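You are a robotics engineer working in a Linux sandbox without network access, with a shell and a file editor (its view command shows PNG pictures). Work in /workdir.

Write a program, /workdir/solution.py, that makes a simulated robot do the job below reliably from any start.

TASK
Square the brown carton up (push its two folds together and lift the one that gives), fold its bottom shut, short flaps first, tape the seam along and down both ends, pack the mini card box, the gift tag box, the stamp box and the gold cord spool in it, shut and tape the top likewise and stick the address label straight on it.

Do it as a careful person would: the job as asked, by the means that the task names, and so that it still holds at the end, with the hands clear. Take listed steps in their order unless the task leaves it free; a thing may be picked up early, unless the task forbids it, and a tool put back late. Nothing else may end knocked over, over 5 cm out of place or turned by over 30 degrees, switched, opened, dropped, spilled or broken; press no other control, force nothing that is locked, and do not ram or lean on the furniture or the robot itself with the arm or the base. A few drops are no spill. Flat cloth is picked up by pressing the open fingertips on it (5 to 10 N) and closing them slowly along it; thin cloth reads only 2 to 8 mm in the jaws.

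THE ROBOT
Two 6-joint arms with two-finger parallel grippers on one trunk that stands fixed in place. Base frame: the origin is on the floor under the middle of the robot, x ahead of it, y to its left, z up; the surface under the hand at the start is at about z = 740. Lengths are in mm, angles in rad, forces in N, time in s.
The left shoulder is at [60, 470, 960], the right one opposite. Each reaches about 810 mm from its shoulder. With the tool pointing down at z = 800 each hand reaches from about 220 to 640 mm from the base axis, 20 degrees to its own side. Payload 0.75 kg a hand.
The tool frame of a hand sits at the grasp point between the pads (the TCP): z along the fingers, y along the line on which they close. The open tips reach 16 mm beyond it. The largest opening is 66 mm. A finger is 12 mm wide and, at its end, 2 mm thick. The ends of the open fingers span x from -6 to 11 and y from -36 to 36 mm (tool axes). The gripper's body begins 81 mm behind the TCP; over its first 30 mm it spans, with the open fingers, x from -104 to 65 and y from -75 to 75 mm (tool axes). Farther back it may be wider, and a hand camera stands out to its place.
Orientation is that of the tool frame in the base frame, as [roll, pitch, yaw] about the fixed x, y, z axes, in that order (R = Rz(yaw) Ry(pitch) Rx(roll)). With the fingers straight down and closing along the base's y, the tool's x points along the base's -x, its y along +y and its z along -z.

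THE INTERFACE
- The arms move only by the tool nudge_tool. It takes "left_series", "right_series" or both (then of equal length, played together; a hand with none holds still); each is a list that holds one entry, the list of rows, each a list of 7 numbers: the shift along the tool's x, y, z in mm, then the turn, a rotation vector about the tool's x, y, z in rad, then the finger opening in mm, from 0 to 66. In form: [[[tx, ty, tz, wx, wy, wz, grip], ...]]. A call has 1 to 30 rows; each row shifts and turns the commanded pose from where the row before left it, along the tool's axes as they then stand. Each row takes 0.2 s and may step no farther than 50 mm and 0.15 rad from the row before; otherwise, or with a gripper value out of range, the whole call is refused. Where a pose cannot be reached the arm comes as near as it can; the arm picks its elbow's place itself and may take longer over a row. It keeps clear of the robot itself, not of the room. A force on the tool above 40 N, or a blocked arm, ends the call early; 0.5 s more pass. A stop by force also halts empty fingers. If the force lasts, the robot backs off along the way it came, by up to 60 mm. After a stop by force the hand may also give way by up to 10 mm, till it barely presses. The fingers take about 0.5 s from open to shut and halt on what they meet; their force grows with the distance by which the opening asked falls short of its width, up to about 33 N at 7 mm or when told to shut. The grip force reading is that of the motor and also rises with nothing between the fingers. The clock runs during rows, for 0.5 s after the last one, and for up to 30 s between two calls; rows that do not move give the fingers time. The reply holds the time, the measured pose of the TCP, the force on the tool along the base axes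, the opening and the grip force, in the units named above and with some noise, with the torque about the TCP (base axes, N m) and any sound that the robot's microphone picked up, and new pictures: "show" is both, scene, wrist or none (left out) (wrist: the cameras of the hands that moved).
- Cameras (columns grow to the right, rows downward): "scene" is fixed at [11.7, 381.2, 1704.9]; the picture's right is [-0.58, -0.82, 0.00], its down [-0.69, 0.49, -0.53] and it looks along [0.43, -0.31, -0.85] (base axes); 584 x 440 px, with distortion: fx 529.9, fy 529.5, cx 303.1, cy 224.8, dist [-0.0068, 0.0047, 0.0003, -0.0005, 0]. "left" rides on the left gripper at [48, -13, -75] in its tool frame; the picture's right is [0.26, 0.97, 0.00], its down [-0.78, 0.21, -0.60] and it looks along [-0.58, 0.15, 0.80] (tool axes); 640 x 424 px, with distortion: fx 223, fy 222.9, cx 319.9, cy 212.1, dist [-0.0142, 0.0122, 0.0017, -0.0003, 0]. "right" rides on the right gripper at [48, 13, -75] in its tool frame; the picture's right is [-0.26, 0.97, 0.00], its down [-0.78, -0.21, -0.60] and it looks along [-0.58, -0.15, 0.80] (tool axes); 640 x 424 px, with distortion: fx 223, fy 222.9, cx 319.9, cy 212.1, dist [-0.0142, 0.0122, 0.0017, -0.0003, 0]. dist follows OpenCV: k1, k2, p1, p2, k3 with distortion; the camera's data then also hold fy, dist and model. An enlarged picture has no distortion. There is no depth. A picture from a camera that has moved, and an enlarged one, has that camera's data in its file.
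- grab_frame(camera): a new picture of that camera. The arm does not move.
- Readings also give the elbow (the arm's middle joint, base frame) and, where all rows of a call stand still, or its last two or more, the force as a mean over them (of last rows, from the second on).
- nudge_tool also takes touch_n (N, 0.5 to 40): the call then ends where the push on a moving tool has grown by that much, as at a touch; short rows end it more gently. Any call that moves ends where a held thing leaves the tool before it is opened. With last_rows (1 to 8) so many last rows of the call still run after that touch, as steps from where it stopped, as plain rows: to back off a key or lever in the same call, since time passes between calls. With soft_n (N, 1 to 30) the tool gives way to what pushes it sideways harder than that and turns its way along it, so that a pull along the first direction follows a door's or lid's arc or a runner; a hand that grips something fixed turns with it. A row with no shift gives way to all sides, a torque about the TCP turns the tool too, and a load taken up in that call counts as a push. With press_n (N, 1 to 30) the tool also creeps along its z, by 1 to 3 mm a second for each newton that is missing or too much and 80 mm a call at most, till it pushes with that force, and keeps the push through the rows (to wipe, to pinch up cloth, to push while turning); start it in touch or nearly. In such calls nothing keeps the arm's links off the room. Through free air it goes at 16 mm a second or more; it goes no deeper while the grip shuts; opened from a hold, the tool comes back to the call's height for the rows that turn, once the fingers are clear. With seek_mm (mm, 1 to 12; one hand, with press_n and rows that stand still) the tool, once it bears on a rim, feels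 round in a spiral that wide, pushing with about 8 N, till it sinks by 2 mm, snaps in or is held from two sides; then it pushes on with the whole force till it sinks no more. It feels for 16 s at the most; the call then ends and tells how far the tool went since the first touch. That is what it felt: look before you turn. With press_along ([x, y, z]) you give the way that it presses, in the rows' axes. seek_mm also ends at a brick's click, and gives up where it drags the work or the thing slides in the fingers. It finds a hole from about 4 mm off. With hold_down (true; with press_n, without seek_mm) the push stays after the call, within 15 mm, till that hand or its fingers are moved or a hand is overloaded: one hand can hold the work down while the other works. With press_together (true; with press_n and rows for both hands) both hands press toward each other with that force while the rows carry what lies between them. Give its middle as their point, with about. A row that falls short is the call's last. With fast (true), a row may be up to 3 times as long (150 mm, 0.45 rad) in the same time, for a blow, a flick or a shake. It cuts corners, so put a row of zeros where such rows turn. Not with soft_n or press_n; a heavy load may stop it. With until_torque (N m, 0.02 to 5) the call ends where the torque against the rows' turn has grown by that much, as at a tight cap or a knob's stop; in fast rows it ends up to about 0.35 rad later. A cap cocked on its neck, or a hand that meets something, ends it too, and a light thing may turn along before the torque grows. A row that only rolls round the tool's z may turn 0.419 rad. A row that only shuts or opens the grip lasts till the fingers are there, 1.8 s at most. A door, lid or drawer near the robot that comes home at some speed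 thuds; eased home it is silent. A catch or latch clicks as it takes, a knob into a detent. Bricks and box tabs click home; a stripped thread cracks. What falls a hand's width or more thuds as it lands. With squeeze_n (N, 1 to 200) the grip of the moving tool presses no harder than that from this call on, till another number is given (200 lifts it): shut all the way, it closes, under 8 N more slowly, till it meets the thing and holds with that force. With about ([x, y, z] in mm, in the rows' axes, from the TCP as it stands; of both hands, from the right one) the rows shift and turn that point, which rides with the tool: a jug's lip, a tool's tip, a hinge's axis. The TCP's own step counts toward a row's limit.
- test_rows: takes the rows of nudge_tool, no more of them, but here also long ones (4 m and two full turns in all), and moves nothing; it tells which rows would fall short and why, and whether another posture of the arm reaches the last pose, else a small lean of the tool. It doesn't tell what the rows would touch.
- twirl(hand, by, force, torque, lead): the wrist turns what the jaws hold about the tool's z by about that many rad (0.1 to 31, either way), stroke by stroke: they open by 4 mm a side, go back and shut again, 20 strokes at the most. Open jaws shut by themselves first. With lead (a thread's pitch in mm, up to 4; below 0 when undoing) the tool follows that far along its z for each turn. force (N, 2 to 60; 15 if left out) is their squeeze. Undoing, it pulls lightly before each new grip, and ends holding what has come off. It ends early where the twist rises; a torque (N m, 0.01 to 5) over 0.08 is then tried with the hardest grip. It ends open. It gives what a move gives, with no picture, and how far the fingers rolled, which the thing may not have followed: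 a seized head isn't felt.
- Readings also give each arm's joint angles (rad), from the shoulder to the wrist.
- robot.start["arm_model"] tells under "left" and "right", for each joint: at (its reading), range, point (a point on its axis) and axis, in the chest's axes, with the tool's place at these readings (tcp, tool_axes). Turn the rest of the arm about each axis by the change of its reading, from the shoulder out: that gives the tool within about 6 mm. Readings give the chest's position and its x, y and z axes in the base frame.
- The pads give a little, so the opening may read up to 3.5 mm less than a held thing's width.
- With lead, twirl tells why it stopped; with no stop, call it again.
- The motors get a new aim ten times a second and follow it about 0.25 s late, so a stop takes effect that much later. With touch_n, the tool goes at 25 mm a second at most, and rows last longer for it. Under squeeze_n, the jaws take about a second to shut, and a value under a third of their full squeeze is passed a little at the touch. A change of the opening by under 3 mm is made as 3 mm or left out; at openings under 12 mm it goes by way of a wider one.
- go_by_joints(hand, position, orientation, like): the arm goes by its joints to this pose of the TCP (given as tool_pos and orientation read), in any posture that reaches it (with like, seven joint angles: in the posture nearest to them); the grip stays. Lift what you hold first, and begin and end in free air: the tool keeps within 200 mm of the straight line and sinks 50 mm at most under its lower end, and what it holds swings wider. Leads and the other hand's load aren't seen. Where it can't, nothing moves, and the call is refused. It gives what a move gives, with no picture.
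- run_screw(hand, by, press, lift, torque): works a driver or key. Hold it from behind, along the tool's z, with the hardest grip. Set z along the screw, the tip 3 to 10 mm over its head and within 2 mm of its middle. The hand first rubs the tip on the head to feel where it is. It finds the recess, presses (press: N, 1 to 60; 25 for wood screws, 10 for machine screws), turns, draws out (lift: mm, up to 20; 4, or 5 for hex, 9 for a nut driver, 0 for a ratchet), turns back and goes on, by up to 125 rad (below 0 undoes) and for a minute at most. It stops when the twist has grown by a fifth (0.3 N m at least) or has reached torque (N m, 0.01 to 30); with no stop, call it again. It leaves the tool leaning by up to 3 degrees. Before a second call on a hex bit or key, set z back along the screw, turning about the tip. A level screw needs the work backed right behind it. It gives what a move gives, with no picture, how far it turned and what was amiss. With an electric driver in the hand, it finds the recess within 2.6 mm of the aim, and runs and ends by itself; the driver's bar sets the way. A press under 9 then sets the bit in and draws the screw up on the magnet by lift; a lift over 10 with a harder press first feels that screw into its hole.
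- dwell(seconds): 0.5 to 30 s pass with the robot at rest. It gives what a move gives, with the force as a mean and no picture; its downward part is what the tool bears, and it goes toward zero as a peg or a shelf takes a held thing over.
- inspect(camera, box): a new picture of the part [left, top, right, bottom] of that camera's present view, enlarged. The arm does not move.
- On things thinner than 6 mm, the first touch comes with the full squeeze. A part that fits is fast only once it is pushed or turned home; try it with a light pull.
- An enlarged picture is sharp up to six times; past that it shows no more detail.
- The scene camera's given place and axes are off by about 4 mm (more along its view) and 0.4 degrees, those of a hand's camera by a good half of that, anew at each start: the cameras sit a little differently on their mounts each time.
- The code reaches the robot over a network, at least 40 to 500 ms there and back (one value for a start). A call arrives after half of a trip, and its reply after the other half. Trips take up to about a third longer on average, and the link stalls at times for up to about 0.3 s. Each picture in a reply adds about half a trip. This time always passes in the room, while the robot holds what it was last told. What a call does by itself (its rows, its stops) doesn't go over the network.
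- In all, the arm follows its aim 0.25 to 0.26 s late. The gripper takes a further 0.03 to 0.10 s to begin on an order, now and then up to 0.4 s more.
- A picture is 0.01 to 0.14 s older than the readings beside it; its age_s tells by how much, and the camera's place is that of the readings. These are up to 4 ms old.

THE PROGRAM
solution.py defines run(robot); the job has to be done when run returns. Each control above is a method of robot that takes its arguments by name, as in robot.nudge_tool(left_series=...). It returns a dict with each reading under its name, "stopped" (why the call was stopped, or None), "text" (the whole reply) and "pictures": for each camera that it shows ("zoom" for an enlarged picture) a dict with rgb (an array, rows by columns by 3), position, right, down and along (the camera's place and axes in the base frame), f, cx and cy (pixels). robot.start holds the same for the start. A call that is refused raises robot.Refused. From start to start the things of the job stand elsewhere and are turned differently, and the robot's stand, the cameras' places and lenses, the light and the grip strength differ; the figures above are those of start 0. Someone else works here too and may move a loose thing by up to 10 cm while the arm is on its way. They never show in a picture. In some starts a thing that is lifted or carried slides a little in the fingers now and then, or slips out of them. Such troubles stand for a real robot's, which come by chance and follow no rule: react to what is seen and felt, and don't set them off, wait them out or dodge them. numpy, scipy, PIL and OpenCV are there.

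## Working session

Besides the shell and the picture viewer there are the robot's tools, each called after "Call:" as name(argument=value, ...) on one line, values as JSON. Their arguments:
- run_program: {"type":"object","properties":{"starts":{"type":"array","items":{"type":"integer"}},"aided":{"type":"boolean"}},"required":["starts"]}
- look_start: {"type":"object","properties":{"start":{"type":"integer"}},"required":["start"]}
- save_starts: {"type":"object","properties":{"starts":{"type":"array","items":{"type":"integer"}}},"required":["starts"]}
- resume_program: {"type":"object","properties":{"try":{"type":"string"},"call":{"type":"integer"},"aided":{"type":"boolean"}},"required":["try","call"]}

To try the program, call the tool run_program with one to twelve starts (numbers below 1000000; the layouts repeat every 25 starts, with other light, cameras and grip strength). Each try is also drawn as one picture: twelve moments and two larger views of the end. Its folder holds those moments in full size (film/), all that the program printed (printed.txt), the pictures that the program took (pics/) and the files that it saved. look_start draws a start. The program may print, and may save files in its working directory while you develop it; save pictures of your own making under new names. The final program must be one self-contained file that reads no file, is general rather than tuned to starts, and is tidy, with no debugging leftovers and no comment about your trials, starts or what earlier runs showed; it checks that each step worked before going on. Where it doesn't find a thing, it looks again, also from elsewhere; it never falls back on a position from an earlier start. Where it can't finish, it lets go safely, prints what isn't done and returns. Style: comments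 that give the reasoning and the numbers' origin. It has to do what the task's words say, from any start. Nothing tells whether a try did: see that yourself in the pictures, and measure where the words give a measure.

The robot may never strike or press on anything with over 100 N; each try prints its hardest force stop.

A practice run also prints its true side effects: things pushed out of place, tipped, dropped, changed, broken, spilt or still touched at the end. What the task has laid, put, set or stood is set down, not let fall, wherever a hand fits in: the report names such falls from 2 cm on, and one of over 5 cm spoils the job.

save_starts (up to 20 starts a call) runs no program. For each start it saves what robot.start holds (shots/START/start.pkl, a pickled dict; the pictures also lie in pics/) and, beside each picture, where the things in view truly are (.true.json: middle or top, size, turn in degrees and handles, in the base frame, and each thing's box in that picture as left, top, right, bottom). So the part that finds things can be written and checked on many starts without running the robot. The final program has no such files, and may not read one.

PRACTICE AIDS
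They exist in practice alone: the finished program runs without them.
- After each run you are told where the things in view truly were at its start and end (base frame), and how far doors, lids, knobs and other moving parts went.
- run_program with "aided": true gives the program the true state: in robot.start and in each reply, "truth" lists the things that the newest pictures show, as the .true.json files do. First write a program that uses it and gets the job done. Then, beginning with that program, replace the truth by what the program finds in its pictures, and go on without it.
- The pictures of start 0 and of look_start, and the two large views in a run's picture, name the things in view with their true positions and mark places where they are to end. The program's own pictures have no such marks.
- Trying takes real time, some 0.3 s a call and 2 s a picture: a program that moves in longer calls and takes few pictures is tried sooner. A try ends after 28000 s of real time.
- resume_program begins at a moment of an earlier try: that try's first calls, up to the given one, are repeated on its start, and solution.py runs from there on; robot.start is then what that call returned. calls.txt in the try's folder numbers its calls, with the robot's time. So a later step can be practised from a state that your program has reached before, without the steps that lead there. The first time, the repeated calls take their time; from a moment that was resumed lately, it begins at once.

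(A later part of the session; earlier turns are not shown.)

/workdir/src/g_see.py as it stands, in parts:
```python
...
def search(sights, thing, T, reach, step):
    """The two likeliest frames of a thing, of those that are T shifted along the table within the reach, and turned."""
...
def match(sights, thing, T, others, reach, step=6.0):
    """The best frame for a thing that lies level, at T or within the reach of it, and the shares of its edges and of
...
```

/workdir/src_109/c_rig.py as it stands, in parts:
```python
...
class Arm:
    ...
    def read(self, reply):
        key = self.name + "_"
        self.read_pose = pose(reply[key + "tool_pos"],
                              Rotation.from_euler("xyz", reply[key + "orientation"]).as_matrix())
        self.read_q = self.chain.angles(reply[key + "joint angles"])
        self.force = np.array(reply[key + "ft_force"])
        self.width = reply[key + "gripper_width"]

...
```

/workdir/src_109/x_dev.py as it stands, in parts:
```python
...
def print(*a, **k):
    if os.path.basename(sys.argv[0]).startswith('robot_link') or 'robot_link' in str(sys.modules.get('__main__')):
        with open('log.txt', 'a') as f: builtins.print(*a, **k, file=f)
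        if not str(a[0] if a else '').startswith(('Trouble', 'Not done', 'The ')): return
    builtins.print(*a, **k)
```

```bash
cd /workdir && python3 - <<'EOF'
import glob,re
for d in sorted(glob.glob('runs/10[349]_start*')):
    L=open(d+'/log.txt').read().split('\n'); out=[]
    for i,l in enumerate(L):
        m=re.match(r' *roller \[(\d+)\] \[-1\d\d',l)
        if m:
            n=int(m[1]); s=''
            for k in L[i+1:i+25]:
                h=re.search(r'call (\d+)\] heard: (.*)',k)
                if h: s+=' +%d:%s'%(int(h[1])-n,h[2].replace('rip','r').replace('snap','S').replace(', ',''))
                p=re.search(r'lay \(-125.30,(-\d+)\) \[(.*)\]',k)
                if p: v=p[2].split(); s+=' (%d,%d)'%(float(v[0]),float(v[2]))
                if 'tails' in k: s+=' =>'+k.split()[-1]; break
            out.append(s)
    print(d[-3:],' |'.join(out))
EOF
```

```text
215  (-112,-9) +5:r (-95,14) +6:r (-94,3) +8:S =>58 | (-115,-15) +5:r (-100,8) +6:r (-99,-2) +7:Sr +8:S =>90
216  +5:r (-118,-12) (-102,10) (-102,-1) +8:r +10:S =>54 | +5:r (-118,-13) (-104,10) (-102,-2) +8:r +10:S =>78
217  +5:r (-121,-16) (-103,7) (-103,-2) +8:rr +10:rS =>54 | (-121,-16) +6:r (-108,6) (-107,-1) +8:r +10:S =>90
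218  +4:r (-120,-15) (-105,10) (-105,-2) +7:r +9:S =>54 | +5:r (-121,-14) (-106,9) (-105,-3) +8:r +10:S =>90
219  +5:r (-116,-15) (-103,8) (-103,1) +10:r +11:S =>58 | +5:r (-119,-14) (-104,12) (-105,0) +8:r +9:r +10:S =>90
222  (-120,-13) +4:r (-103,8) (-103,-1) +8:S =>38 | +5:r (-118,-16) (-105,5) (-104,-4) +8:rr +10:rS =>90
223  (-119,-18) +5:r (-104,5) (-101,-2) +7:r +9:S =>54 | +3:r (-120,-16) (-105,7) +5:r (-105,-3) +8:S =>90
225  (-115,-13) +6:r (-98,8) +7:r (-97,-3) +10:S =>54 | (-116,-13) +5:r (-101,8) +6:r (-102,-2) +9:S =>90
226  +4:r (-118,-14) (-104,11) (-103,-1) +7:r +9:S =>58 | +5:r (-120,-16) (-106,8) (-105,-3) +8:r +10:S =>90
228  (-117,-15) +5:r (-100,11) +6:r (-99,-3) +9:S =>58 | (-116,-13) +5:r (-104,12) +6:r (-103,-2) +8:S =>70
229  (-116,-6) +4:r (-99,16) (-99,6) +6:r +8:S =>62 | +5:r (-115,-15) (-100,10) +7:r (-99,0) +8:Sr +9:S =>90
231  +5:r (-118,-15) (-100,7) +7:r (-99,-2) +10:S =>58 | (-117,-17) +4:r (-102,8) +5:r (-101,-3) +6:Sr +7:S =>90
234  (-112,-11) +4:r (-96,14) +5:r (-94,-1) +7:S =>54 | (-111,-14) +4:Sr (-96,7) (-95,-2) +12:S | (-113,-16) +5:r (-97,5) +6:r (-96,-3) +7:Sr +8:S =>90
235  +3:r (-118,-11) (-103,12) (-103,1) +6:r +8:rSrS =>54 | +4:r (-119,-12) (-105,11) (-106,-2) +7:r +9:S =>78
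238  (-114,-13) +4:r (-98,8) +5:r (-96,-1) +7:S =>58 | (-117,-14) +6:r (-98,13) +7:r (-97,-2) +8:Sr +9:S =>90
239  (-117,-16) +5:r (-103,8) (-102,-2) +7:r +10:rS =>58 | +4:r (-119,-14) (-106,9) (-107,-2) +7:r +9:S =>90
250  +4:r (-113,-14) (-99,5) +6:r (-98,-3) +8:S =>54 | (-118,-11) +4:r (-103,11) +5:r (-102,-2) +8:S =>90
251  +4:r (-117,-14) (-103,7) (-102,0) +9:rS =>54 | +4:r (-118,-12) (-104,12) (-104,-2) +7:r +9:S =>90
252  +5:r (-117,-12) (-103,13) (-103,-1) +8:r +10:S =>54 | +5:r (-120,-11) +6:r (-106,11) (-106,-1) +10:S =>90
253  (-117,-13) +4:r (-103,10) (-102,0) +8:S =>38 | +3:r (-119,-13) (-105,12) (-105,-1) +6:r +8:S =>54
254  (-114,-16) +5:r (-99,7) (-98,0) +7:r +9:S =>62 | +5:r (-117,-16) (-102,9) +7:r (-102,-1) +10:S =>90
255  +4:r (-119,-15) (-104,10) (-103,-2) +7:r +9:S =>50 | +4:r (-118,-15) (-105,8) (-105,-2) +7:r +9:S =>90
256  +5:r (-118,-17) (-106,5) (-105,-2) +9:r +10:r +11:S =>58 | +4:r (-119,-15) (-105,6) (-105,-2) +7:r +9:S =>90
257  (-116,-13) +6:r (-101,12) +7:r (-100,0) +9:S =>58 | (-117,-14) +5:r (-101,10) +6:r (-101,-2) +7:SrSr +8:S =>78
258  (-116,-12) +4:r (-101,12) (-100,-2) +6:r +8:S =>54 | +4:r (-119,-13) (-103,12) +6:r (-104,-3) +8:S =>90
259  (-118,-11) +4:r (-101,13) +5:r (-99,-1) +6:r +8:rS =>54 | (-120,-16) (-105,6) (-103,-4) +13:S | +5:r (-118,-12) (-105,12) (-102,0) +8:r +9:S =>90
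260  +5:r (-120,-15) (-105,9) (-105,-4) +8:r +10:S =>58 | +4:r (-122,-15) (-105,9) (-105,-1) +7:r +9:S =>78
261  +4:r (-118,-14) (-103,10) +6:r (-103,-3) +10:S =>34 | +3:r (-119,-14) (-104,11) (-103,-1) +6:r +8:S =>54
```

```bash
cd /workdir && ls && wc -l src/*
```

```text
b.sh
build.py
calfit.py
calmod.py
dall.py
design.py
dr.py
dry.py
dry.sh
dv.py
e1.py
ed.py
fake.py
final.py
index.pkl
lab.py
layouts.pkl
lg.sh
lq.sh
ls.sh
ls_see.py
lt.sh
mont.py
off.py
p1.py
p2.py
p3.py
p4.py
p5.py
p6.py
p7.py
p8.py
p9.py
pics
pl.py
q1.py
q2.py
q3.py
q4.py
q5.py
q6.py
q7.py
q8.py
q9.py
r1.py
r2.py
r3.py
runs
sagfit.py
sagfit2.py
sh1.py
shots
solution.py
src
src_056
src_087
src_094
src_101
src_103
src_104
src_107
src_109
src_aided_078
src_prewrap
start0
sv.py
syn.log
syn.py
t1.py
t2.py
t3.py
t4.py
t5.py
t_mask.py
t_strip.py
tails.py
v
wrap.out
wrap.py
   135 src/a_geom.py
    89 src/b_kin.py
   289 src/c_rig.py
   192 src/d_cal.py
   218 src/e_plan.py
   236 src/f_things.py
   353 src/g_see.py
  1304 src/h_job.py
    34 src/main_spool.txt
     7 src/main_std.txt
    34 src/x_cal.py
    81 src/x_dev.py
    34 src/x_exp.py
     7 src/x_main.py
    32 src/x_sag.py
   105 src/x_truth.py
  3150 total
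```

```bash
cd /workdir && cat src/h_job.py
```

```text
# ---------------------------------------------------------------------------
# The job.
# ---------------------------------------------------------------------------
TRIES = 5                       # of each step
HOLD_DOWN = 20.0                # N that keep a push on a flap (6 N, 195 mm up) from sliding or tipping the carton
SPRING_BACK = 0.585             # a flap that is let go keeps this share of the angle at which it was held
CREASED = SPRING_BACK * 90      # degrees to which a flap springs back from shut
CARRY = 15.0                    # mm by which the empty carton is lifted to be moved; dragged, the open tube would shear
EMPTY = 12.0                    # jaws nearer than this hold neither the gun's handle (21 mm) nor any of the goods
GUN_MASS, GUN_ON_NOSE = 0.45, 0.25      # kg that the hand bears, in the air and while the gun's nose rests on the table
TAPING_PLACE = (420, -10), -35  # the carton's middle and bearing at which the right arm gets the gun all round it
ROCK = 20 * DEG                 # rolled this far, one corner of a 12 mm fingertip levers the other out of the board
PUSH_REACH = 62.0               # mm from a flap's fold to the fingertips that push it
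# Opening the carton: skew, distance of the fingertip from the fold that stays down, and elevation of the fingers
# (degrees, mm, degrees). The walls spring back by a third, so they are pushed on to 138 degrees.
SWEEP = np.array([[0, 148, 55], [10, 147, 53], [20, 146, 50], [35, 143, 44], [50, 140, 38], [65, 138, 33],
                  [80, 138, 30], [92, 136, 30], [104, 134, 30], [116, 132, 30], [127, 130, 30], [138, 128, 30]], float)


def flap_torque(wall, degrees):
    """N mm that a flap's fold takes when it is slowly bent by this much from its rest."""
    return (42.0, 58.0)[wall % 2] * np.sign(degrees) * min(abs(degrees), 100) ** 0.5


def pinning(C, R, y=-128.5, z=BOARD + 1.5):
    """The shut fingertips on the near edge of the flat carton, whose floor frame is C."""
    return tip_pose(at(C, [22, y, z]), R)


def lifting(C, choice, pressed=False):
    """Tool poses that take the lower finger of the open hand under the right fold, and on through the sweep."""
    place, steep, bearing, side = choice
    poses = []
    for skew, r, elevation in SWEEP:
        elevation = (elevation + steep * max(0, 1 - skew / 50)) * DEG
        z = C[:3, :3] @ (np.cos(elevation) * level(np.pi - bearing * DEG) - np.sin(elevation) * Z)
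        r = r if pressed else max(r, 166 - skew / 8)
        point = [LONG / 2, place, 0 if pressed else 3] + ry(-skew * DEG) @ [r, 0, -BOARD * np.sin(skew * DEG)]
        poses.append(tip_pose(at(C, point), axes(z, y=side * Z)) @ pose([0, side * OPEN / 2, 0]))
    return poses


def pinching(frame, pitch, slant, side):
    """Tool pose for the label in this frame: the pads dip toward its free end and come in at a slant (degrees)."""
    return frame @ turn_about(PINCH, pitch * DEG * Y) @ tip_pose(PINCH, axes(level(slant * DEG), y=side * Z))


def label_place(S, slant):
    """The label's frame in the middle of the right long flap, so turned that the hand comes from the right."""
    return S @ pose([0, -FLAP / 2, 0], rz(np.pi * (slant < 0))) @ pose(-LABEL[0] / 2 * X)


def laying(S, pitch, slant, side):
    """Tool poses that bring the label's free end down and then go round it. They end 16 mm up, with the label curving
    down to the flap in an arc, and 4 mm of slack."""
    p, free = pitch * DEG, LABEL[0] - PINCH[0]
    flat = free - 16 * (p - np.sin(p)) / (1 - np.cos(p)) - 4
    arc = np.linspace([free, p + 0.75 * DROOP * np.cos(p)], [np.hypot(flat, 16), np.arctan2(16, flat)], 4)
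    return [pinching(label_place(S, slant) @ pose([free - r * np.cos(a), 0, r * np.sin(a) + up]), pitch, slant, side)
            for (r, a), up in zip([arc[0], *arc], (30, 0, 0, 0, 0))]


def dabbing(L, R, spots):
    """Tool poses with the fingertips on these spots of the label in the frame L."""
    return [tip_pose(at(L, [*spot, 0]), R) for spot in spots]


# What a hand holds: the arm, the thing's name, its frames on the way up from its place, and the jaws' opening there.
Held = namedtuple("Held", "arm name way opening")


class Workplace:
    """Where things are, how to look at them and how to get about between them."""

    def __init__(self, robot):
        self.rig = Rig(robot)
        self.carton = self.last_seen = None     # the carton as it should be now, and as it was at the last look
        self.places = {}                        # frames of the other things
        # Boxes to keep clear of. The robot's own stand and its arms' feet are as the scene camera shows them.
        feet = [box(pose(y * Y), [0, -98, 0], [158, 98, 945]) for y in (-470, 470)]
        self.things = {"table": [box(HERE, [-300, -1500, TABLE - 200], [1500, 1500, TABLE])],
                       "stand": [box(HERE, [-300, -640, 0], [186, 640, 844])] + feet}
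        self.goods = list(GOODS)                # those that are not packed yet
        self.held = self.grip = None            # grip is the tool's pose in the held thing's frame
        self.gun_home = None                    # where the gun belongs while it is in use
        self.strips = [0, 0]                    # of tape that have run off whole, onto the bottom and the top
        self.label_plan, self.label_laid, self.done = None, False, False

    # -- Getting about ------------------------------------------------------

    def scene(self, carton=None, without=(), more=(), other=None, stubs=()):
        """What an arm has to keep clear of; other is (hand, pose or None) for the other arm."""
        carton = carton or self.carton
        boxes = [b for name, some in self.things.items() if name not in without for b in some] + list(more)
        if carton is not None and "carton" not in without:
            boxes += carton.boxes(stubs)
        if other is not None:
            arm = self.rig.arms[other[0]]
            other = arm_balls(arm, arm.aim_q if other[1] is None else arm.solve(other[1]))
        return Obstacles(boxes, other)

    def pick(self, hand, options, path, scenes, what, width=0.0, steady=True):
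        _, choice = choose(self.rig.arms[hand], options, path, scenes, width, steady=steady)
        if choice is None:
            raise Trouble("the %s hand has no room to %s" % (hand, what))
        NOTE("pick", what, hand, _, choice)
        if _ > 3: WHY(self.rig.arms[hand], path(choice), scenes, width)
        return choice

    def travel(self, rest=0, **poses):
        """Bring the hands to these poses by free ways: both at once, unless they would meet."""
        rig = self.rig
        goals = {h: rig.arms[h].solve(T) for h, T in poses.items()}
        if len(goals) == 2:
            joints = rig.rows_of(rest, **{h: route(rig.arms[h], q, self.scene()) for h, q in goals.items()})
            (a, radii_a, _), (b, radii_b, _) = (arm_balls(rig.arms[h], joints[h]) for h in HANDS)
            apart = np.array([(cdist(p, q) - radii_a[:, None] - radii_b).min() for p, q in zip(a, b)])
            if apart.min() > min(40, apart[0] - 1, apart[-1] - 1):
                return self.ran(rig.play(joints))
        for h, q in goals.items():
            way = route(rig.arms[h], q, self.scene(other=(opposite(h), None)))
            self.ran(rig.play(rig.rows_of(rest, **{h: way})))

    def ran(self, through):
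        if not through:
            raise Trouble("a move did not run through")

    def move(self, **how):
        self.ran(self.rig.move(**how))

    def approach(self, **poses):
        """Travel to just behind these poses, make sure that the carton is still there, then go in along the fingers."""
        self.travel(rest=1, **{h: T @ pose(-55 * Z) for h, T in poses.items()})
        self.confirm()
        self.move(speed=100, rest=1, **poses)

    def withdraw(self, **distances):
        """Draw the hands back along their fingers."""
        self.move(speed=80, **{h: shifted(arm.aim, within_reach(arm, arm.aim, -distances[h] * arm.aim[:3, 2]))
                               for h, arm in self.rig.arms.items() if h in distances})

    def spots(self, wanted, cartons):
        """Costs and places near the wanted one, best first: cartons(place), the states on the way there, are to keep
        clear of the other things."""
        others = self.scene(without=("table", "stand", "carton"), more=placed(self.places["tape gun"], [GUN_HAND_ROOM]))
        places = [(wanted[0] + x, wanted[1] + y) for x in (-20, 0, 20) for y in range(-60, 81, 10)]

        def cost(place):
            room = min(others.distance(c.outline()).min() for c in cartons(place))
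            return np.linalg.norm(np.subtract(place, wanted) / [25, 40]) + max(0.0, 22 - room) / 3

        return sorted((cost(place), place) for place in places)

    # -- Looking ------------------------------------------------------------

    def vantage(self, hand, target, bearing, elevation=46, distance=410):
        """Tool pose whose camera sees the target past the fingers, from about this bearing and elevation (degrees)."""
        arm = self.rig.arms[hand]

        def viewing(choice):
            b, e, roll = choice
            return [gaze(arm, target + distance * skyward(b, e), target, -17 * DEG, roll * DEG)]

        options = [((b / 25) ** 2 + (e / 12) ** 2 + (roll / 50) ** 2, (bearing + b, elevation + e, roll))
                   for b in range(-40, 41, 10) for e in (-10, 0, 10) for roll in range(-60, 61, 20)]
        scene = self.scene(other=(opposite(hand), None) if self.held else None)     # a laden hand does not make way
        return viewing(self.pick(hand, options, viewing, scene, "look", OPEN))[0]

    def look_from(self, **poses):
        """Travel to these poses and open the fingers, which then hide less."""
        self.travel(**poses)
        self.rig.fingers(rows=3, **dict.fromkeys(poses, OPEN))

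    def sights(self, cameras, points, around=0.0):
        """Pictures that show these points and the table around them."""
        points = np.vstack([points + around * level(a) for a in np.arange(4) * np.pi / 2])
        return [Sight(self.rig.look(name, points), self.rig.arms.values()) for name in cameras]

    def screens(self, *without):
        """What may hide a thing from a camera."""
        boxes = [b for name in self.places if name not in without + ("tray",) for b in self.things.get(name, [])]
        return boxes + (self.carton.boxes() if self.carton and "carton" not in without else [])

    def corners(self, *names):
        return box_corners([b for name in names for b in placed(self.places[name], THINGS[name].bulk)])

    def locate(self, hand, names, reaches=(30, 150, 320, 320)):
        """Look for things where they were last seen; then ever farther around, and from other sides."""
        names, side = list(names), self.rig.arms[hand].chain.side
        for reach, bearing in zip(reaches, (165, 165, 115, 215)):
            points = self.corners(*names)
            self.look_from(**{hand: self.vantage(hand, points.mean(0), bearing * side, 62, min(300 + reach, 480))})
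            sights = self.sights((hand, "scene"), points, reach - 20)
            for name in list(names):
                T, thing = self.places[name], THINGS[name]
                guess = pose([*T[:2, 3], TABLE + thing.height], rz(heading(T[:3, 0])))
                T = find(sights, thing, guess, self.screens(*names), reach)
                if T is not None:
                    self.places[name], self.things[name] = T, placed(T, thing.bulk)
                    names.remove(name)
            if not names:
                return
        raise Trouble("the cameras do not find the " + " or the ".join(names))

    def unmoved(self, name, sights):
        """The exact frame of a thing that a hand is about to touch. Someone may have moved it since the last look."""
        if name == "carton":
            thing, T, step = self.carton.thing(), pose(self.carton.T[:3, 3]), 12.0
        else:
            thing, T, step = THINGS[name], self.places[name], 6.0
        for reach, turns in ((0, [0]), (110, [-12, 0, 12])):
            F, share, _ = match(sights, thing._replace(turns=turns), T, self.screens(name), reach, step)
            if share > SURE:
                break
        NOTE("unmoved", name, share, np.round(F[:3, 3] - T[:3, 3]), gap(F, T)[1] / DEG)
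        if share < GONE or gap(F, T) @ np.array([1, 80]) > 15:      # the open jaws leave about 15 mm on each side
            raise Trouble("the %s has moved" % name)
        return F

    def confirm(self):
        self.unmoved("carton", self.sights(CAMERAS, self.carton.outline()))

    def seek_carton(self, reach=140):
        """Search for the carton in what the cameras show now. Tells whether it was found."""
        sights = self.sights(CAMERAS, self.carton.outline(), reach)
        likely = list(dict.fromkeys([self.carton, self.last_seen or self.carton]))
        for guesses in (likely, likely + [mishap for carton in likely for mishap in carton.mishaps()]):
            carton, _, share = search_carton(sights, guesses, self.screens("carton"), reach)
            NOTE("seek", share)
            if share > FOUND + 0.08 * (guesses is likely):
                self.carton = self.last_seen = carton
                return True
        return False

    def see_carton(self, right=(-112,)):
        """Measure the carton, with the free hands up and out at their sides; right is the right hand's vantage.

        Returns what the cameras see from there.
        """
        hands = [h for h in HANDS if not (self.held and self.held.arm.name == h)]
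        for round_ in (0, 0, 35, -25):
            target = self.carton.middle() + 35 * self.carton.T[:3, 2]
            places = {"left": (112 + round_,), "right": (right[0] - round_, *right[1:])}
            self.look_from(**{h: self.vantage(h, target, *places[h]) for h in hands})
            sights = self.sights(CAMERAS, self.carton.outline())
            carton, _, share = fit_carton(sights, self.carton, self.screens("carton"))
            NOTE("fit", _, share)
            if share > FOUND:
                self.carton = self.last_seen = carton
                return sights
            self.seek_carton()
        raise Trouble("the cameras do not find the carton")

    def survey(self):
        """Calibrate, and find everything: the flat carton in the middle, and the supplies on each arm's side of it."""
        rig, self.places = self.rig, {}
        leaflet, views, tracks = calibrate(rig)
        self.things["leaflet"] = [leaflet]
        # The searches begin in the middle of the hands' reach, and cover all of it.
        self.carton = lying_carton(pose([450, 50, TABLE], rz(-np.pi / 2)), FLAT)
        for bearing, elevation, distance, reach in ((125, 55, 500, 200), (155, 45, 380, 20), (90, 50, 400, 20)):
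            self.look_from(**{h: self.vantage(h, self.carton.middle(), bearing * arm.chain.side, elevation, distance)
                              for h, arm in rig.arms.items()})
< truncated lines 265-1035 >
...speed=100)
        self.put_back()

    def pack(self, name):
        """Set one of the goods down in its corner of the carton."""
        self.face_robot(2.2)
        try:
            self.locate("left", [name])
        except Trouble:
            if name != "gold cord spool":
                raise
            return self.right_spool()
        rig, arm, carton = self.rig, self.rig.left, self.carton
        size, (along, aside, height) = np.array(GOODS[name][0], float), GOODS[name][1]
        near = np.sign(carton.T[:3, 0] @ (arm.chain.shoulder - carton.T[:3, 3]))
        slot = carton.T @ pose([near * along, aside, BOARD - WALL_HALF[0] + height], rz(np.pi * (near * along < 0)))
        outward = np.sign(near * along * aside)

        def carrying(choice):
            spin, offset, lean, tilt = choice
            grip = tip_pose([offset, 0, size[2] - 15], axes(ry(-lean * DEG) @ -Z, x=X))
            take = self.places[name] @ pose(R=rz(spin * DEG)) @ grip
            # The hand's rail is nearly as wide as the carton, so the hand leans till the rail is in the middle.
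            put = slot @ turn_about([0, -outward * size[1] / 2, 0], outward * tilt * DEG * X) @ grip
            return [take, take @ pose(-60 * Z)] + [shifted(put, up * Z) for up in (190 - height, 120, 80, 40, 0)]

        spins, offsets = (range(0, 360, 30), [0]) if size[0] == size[1] else ((0, 180), (-14, 0, 14))
        options = [(abs(offset) / 25 + lean / 60 + abs(tilt - 14) / 10, (spin, offset, lean, tilt))
                   for spin in spins for offset in offsets for lean in (0, 8, 16, 24) for tilt in (10, 14, 18, 22)]
        width = min(OPEN, size[1] + 14)
        scene = self.scene(without=[name, "tray"])
        choice = self.pick("left", options, carrying, scene, "pack the " + name, width, steady=False)
        self.travel(rest=2, left=carrying(choice)[1])
        self.places[name] = self.unmoved(name, self.sights(["left"], self.corners(name), 15))
        take, _, above, *_, put = carrying(choice)
        way = [shifted(take, up * Z) for up in (0, 25, 70)]
        self.grasp(arm, name, take, inv(self.places[name]) @ take, way, 10)     # gently: the boxes are of thin card
        self.move(left=way[-1], speed=100)
        self.carry(good_balls(size))
        self.travel(left=above)
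        rig.settle("left")
        self.confirm()
        self.move(left=shifted(put, 25 * Z), speed=110, rest=1)
        rig.settle("left", tries=1)
        self.feel()
        self.move(left=put, speed=50, rest=1)
        rig.fingers(left=width)
        held, self.held, arm.carried = self.held, None, None
        self.goods.remove(name)
        self.move(left=[shifted(put, 30 * Z), above], speed=120, rest=2)
        if find(self.sights(HANDS, carton.outline()), THINGS[name], slot, carton.boxes(), 40) is None:
            # It was felt in the hand deep in the carton, so it has either come up again or slid off its place.
            rig.fingers(left=0, squeeze=10, rows=6)
            if arm.width > EMPTY:
                self.held, self.goods = held, [name] + self.goods
                raise Trouble("the %s clings to the hand" % name)
            print("The %s was let go inside the carton, but is not seen in its corner." % name)

    # -- Label --------------------------------------------------------------

    def take_label(self):
        """Pinch the label by the end that sticks out of the feeder, and peel it off upward."""
        self.locate("right", ["label feeder"])
        rig, right, S, label = self.rig, self.rig.right, self.seam_frame(), self.places["label feeder"]
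        way = [label @ pose(d) for d in ([0, 0, 0], [12, 0, 50], [15, 0, 140])]

        def taking(pitch, slant, side):
            # Where the feeder stands near the robot, the fingers come at a wide slant, over the label's side edge.
            before = [-25, -slant / 4, 0] if abs(slant) < 50 else [-2, -54 * np.sign(slant), 0]
            return [pinching(F, pitch, slant, side) for F in [label @ pose(before)] + way]

        options = [((pitch / 35) ** 2 + lay / 30 + abs(slant - 45) / 40, (pitch, lay, sense * slant, side))
                   for pitch in (15, 22, 30, 38, 46) for lay in (30, 38, 46) for slant in (15, 30, 45, 52, 60, 66, 72)
                   for sense in (1, -1) for side in (1, -1)]
        choice = self.pick("right", options, lambda c: taking(c[0], *c[2:]) + laying(S, *c[1:]), self.scene(),
                           "take the label", 12.0, steady=False)
        pitch, self.label_plan = choice[0], choice[1:]
        right.grip = 12 + 2 * PINCH[0] * np.sin(pitch * DEG)
        before, take, *lifted = taking(pitch, *choice[2:])
        self.travel(right=shifted(before, 45 * Z))
        self.move(right=before, speed=60, rest=1)
        rig.settle("right")
        seen = self.unmoved("label feeder", self.sights(("right", "scene"), self.corners("label feeder"), 25))
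        # Each of the two looks errs by some 4 mm, so the hand goes by their mean.
        self.move(right=shifted(take, (seen[:3, 3] - label[:3, 3]) / 2), speed=30, rest=1)
        rig.fingers(right=0, squeeze=15, rows=6)
        self.grip = pinching(HERE, 0, *choice[2:])
        self.held = Held(right, "label", [T @ inv(self.grip) for T in [take] + lifted], 12)
        # The robot may take the jerk of peeling for a slip and stop; label_error looks whether the label is still held.
        if not rig.move(right=lifted, speed=50, rest=1):
            self.move(right=lifted[-1], speed=50, rest=1)
        self.carry(np.array([[x, y, -x / 4, 12, 8] for x in (60, 105) for y in (-30, 30)]))

    def dab(self, arm, poses):
        """Wiping would drag the carton along, so the fingertips press spot after spot."""
        path = []
        for T in poses:
            path += [shifted(T, 7 * Z), arm.pressing(T, -6 * Z), arm.pressing(T, -8 * Z), shifted(T, 7 * Z)]
        self.move(speed=70, **{arm.name: path})

    def label_error(self):
        """The shift and turn along the table that make up for how the label is seen to hang in the hand."""
        right = self.rig.right
        F, droop = right.aim @ inv(self.grip) @ pose(PINCH), DROOP * np.cos(self.label_plan[0] * DEG)

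        def hanging(x):
            return hanging_label(F @ moved(HERE, x), droop + x[6] * DEG)

        edges, wanted = hanging(np.zeros(7))
        corners, spread = box_corners(edges), np.array([6, 6, 2, 2, 2, 5, 6])
        # Edge on, it cannot be measured, so the left hand looks first from where it sees most of its face or its back.
        places, fits = [(120, 50, 330), (115, 12, 270), (95, 12, 330)], []
        for place in sorted(places, key=lambda place: -abs(skyward(*place[:2]) @ wanted[:3, 2])):
            self.look_from(left=self.vantage("left", corners.mean(0), *place))
            sights = self.sights(("left", "scene"), corners, 25)
            fits += [fit(sights, lambda x: hanging(x)[0], wider * spread, [], 10.0) for wider in (1, 2, 3)]
            x, _, share = max(fits, key=lambda found: found[2])
            NOTE("held label", share, np.round(x, 1), unit(self.rig.camera("left")[:3, 3] - F[:3, 3]) @ wanted[:3, 2])
            if share > 0.85:        # hanging free, it shows nearly all of its edge
                break
        if share < SURE:
            self.forget_held()
            raise Trouble("the label is not in the hand")
        end = hanging(x)[1]
        return pose(wanted[:3, 3], rz(heading(wanted[:3, 1]) - heading(end[:3, 1]))) @ pose(-end[:3, 3])

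    def lay_label(self):
        """Lay the label on, free end first; the left hand presses that end down while the right one lets go."""
        rig, left, right, S = self.rig, self.rig.left, self.rig.right, self.seam_frame()
        L, poses = label_place(S, self.label_plan[1]), laying(S, *self.label_plan)
        self.travel(right=shifted(poses[0], 20 * Z))
        self.move(right=poses[0], speed=50, rest=2)
        rig.settle("right")
        error = self.label_error()
        self.confirm()
        over, *down = [error @ T for T in poses]
        self.move(right=[over] + down, speed=25, rest=1)
        spots = [(104, 0), (104, 24), (104, -24), (80, 0)]
        self.label_laid = True
        self.forget_held()
        R = self.pick("left", stances(-Z, 40), lambda R: dabbing(L, R, spots),
                      self.scene(without=["carton"], other=("right", None)), "press the label")
        *first, hold = dabbing(L, R, spots)
        left.grip = 0
        self.travel(left=shifted(first[0], 40 * Z))
        self.dab(left, first)
        self.move(left=[shifted(hold, 7 * Z), left.pressing(hold, -7 * Z)], speed=70, rest=1)
        rig.fingers(right=8)
        self.move(right=[shifted(down[-1], L[:3, :3] @ d) for d in ([-25, 0, 2], [-45, 0, 15])], speed=30, rest=1)
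        self.move(right=right.aim @ pose(-40 * Z), left=shifted(hold, 60 * Z))

    def see_label(self):
        """The label's frame on the carton."""
        sights, S = self.see_carton(), self.seam_frame()
        L = find(sights, THINGS["label"], label_place(S, 1), [], 80)
        if L is None:
            raise Trouble("the label is not on the carton")
        NOTE("label at", at(inv(S) @ L, LABEL[0] / 2 * X), wrap(2 * heading((inv(S) @ L)[:3, 0])) / 2 / DEG)
        return pose([*L[:2, 3], S[2, 3]], rz(heading(L[:3, 0])))

    def press_label(self):
        """Press the label on in four rows of spots, two at a time."""
        L, spots = self.see_label(), [(x, 0) for x in np.linspace(107, 7, 8)]
        options = [((lean / 30) ** 2, axes(-Z, y=side * L[:3, 1]) @ ry(lean * DEG))
                   for lean in range(-40, 41, 10) for side in (1, -1)]
        scene = self.scene(without=["carton"])
        plans = [(*choose(arm, options, lambda R: dabbing(L, R, spots[::7]), scene, 56.0), arm)
                 for arm in self.rig.arms.values()]
        _, R, arm = min(plans, key=lambda plan: plan[0])
        if R is None:
            raise Trouble("the hands have no room to press the label on")
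        arm.grip = 18
        self.travel(**{arm.name: shifted(dabbing(L, R, spots)[0], 30 * Z)})
        self.dab(arm, dabbing(L, R, spots))
        self.rig.fingers(**{arm.name: 56})
        self.dab(arm, dabbing(L, R, spots[::-1]))
        self.move(**{arm.name: shifted(arm.aim, 40 * Z)})
        askew = wrap(2 * (heading(self.see_label()[:3, 0]) - heading(self.carton.T[:3, 0]))) / 2
        print("The carton is packed, taped and labelled; the label is %.1f degrees off the seam." % abs(askew / DEG))
        self.done = True


class Job(Packing):
    """The order of the steps, and what to do when one goes wrong."""

    def back_off(self):
        """Take the load off the hands, let go of the carton and draw back from it."""
        rig, scene = self.rig, self.scene()
        if self.held and self.held.name != "label" and self.held.arm.width < EMPTY:
            self.forget_held()
        for arm in rig.arms.values():
            if not (self.held and self.held.arm is arm):
                arm.grip = min(OPEN, arm.width + 14)
        rig.move(speed=60, rest=3, **{h: arm.now for h, arm in rig.arms.items()})
        for h, arm in reversed(rig.arms.items()):
            T, away, up = arm.aim, -70 * arm.aim[:3, 2], 40 * Z
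            if arm.load:
                away, up = 25 * unit(((T @ inv(self.grip))[:3, 3] - self.carton.T[:3, 3]) * [1, 1, 0]), 90 * Z
            elif scene.distance(T[:3, 3]) > 90:
                continue
            rig.move(speed=80, **{h: [shifted(T, within_reach(arm, T, shift)) for shift in (away, away + up)]})

    def recover(self, keep=None):
        """After trouble: get clear, see how the carton stands now, and put back what a hand holds, except `keep`."""
        self.back_off()
        if self.last_seen:
            self.seek_carton()
            if self.held and self.held.name != keep:
                self.put_back()
            self.bend_wrist(False)
            self.see_carton()

    def next_step(self):
        """What the carton, as last seen, needs next: a method and its arguments."""
        if self.last_seen is None:
            return self.survey,
        if self.carton.T[2, 2] < -0.7 and not any(self.carton.taped):
            self.carton = self.carton.upended()     # both ends of the open tube are alike
        carton = self.carton
        folds, upright, (shut, bottom_shut) = carton.folds[0] / DEG, carton.T[2, 2], carton.taped
        if shut:
            return self.press_label if self.label_laid else self.lay_label if self.held else self.take_label,
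        if upright < -0.7 and bottom_shut:
            return self.roll,
        if upright < 0.7:
            return self.stand_up if bottom_shut or carton.skew > 78 * DEG else self.square_up,
        if folds[[1, 3]].min() > 35:
            return self.seal,
        # Long flaps wedge on short ones that stand 5 degrees above level; the one over the goods is held down instead.
        short = [(h, wanted > 45) for h, wanted in (("right", 86), ("left", 45 if bottom_shut else 86))
                 if folds[self.facing(0)[h]] < wanted]
        if not short or folds[[1, 3]].max() > 35:
            return self.crease_long,
        if folds[[1, 3]].max() > -12:
            return self.flare,
        if bottom_shut and self.goods:
            return self.pack, self.goods[0]
        return self.fold_short, *short[0]

    def undone(self):
        taped = self.last_seen.taped if self.last_seen else (False, False)
        parts = [("square the carton up", self.last_seen and abs(self.last_seen.skew / DEG - 90) < 12),
                 ("fold and tape the bottom", taped[1]),
                 *(("pack the " + name, name not in self.goods) for name in GOODS),
                 ("shut and tape the top", taped[0]),
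                 ("stick the label on", self.done)]
        return [what for what, done in parts if not done]

    def attempt(self, action, *arguments):
        """Tells whether the action ran through. A ValueError comes from a fit to pictures that show next to nothing."""
        try:
            action(*arguments)
        except (Trouble, ValueError) as trouble:
            print("Trouble: %s." % trouble)
            NOTE(traceback.format_exc() if isinstance(trouble, ValueError) else [f.name for f in traceback.extract_tb(trouble.__traceback__) if f.name != "g"][1:])
            return False
        return True

    def work(self):
        """Every step ends with a look, and the next is chosen by what was seen; so a failed step is taken again."""
        tries = Counter()
        while not self.done:
            step = self.next_step()
            stage = step, self.last_seen and self.last_seen.taped
            tries[stage] += 1
            recoveries = (self.attempt(self.recover, "label") for _ in range(3))
            if tries[stage] > TRIES or not (self.attempt(*step) or any(recoveries)):
                self.attempt(self.recover)
                print("Not done: %s." % ", ".join(self.undone()))
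                return
```

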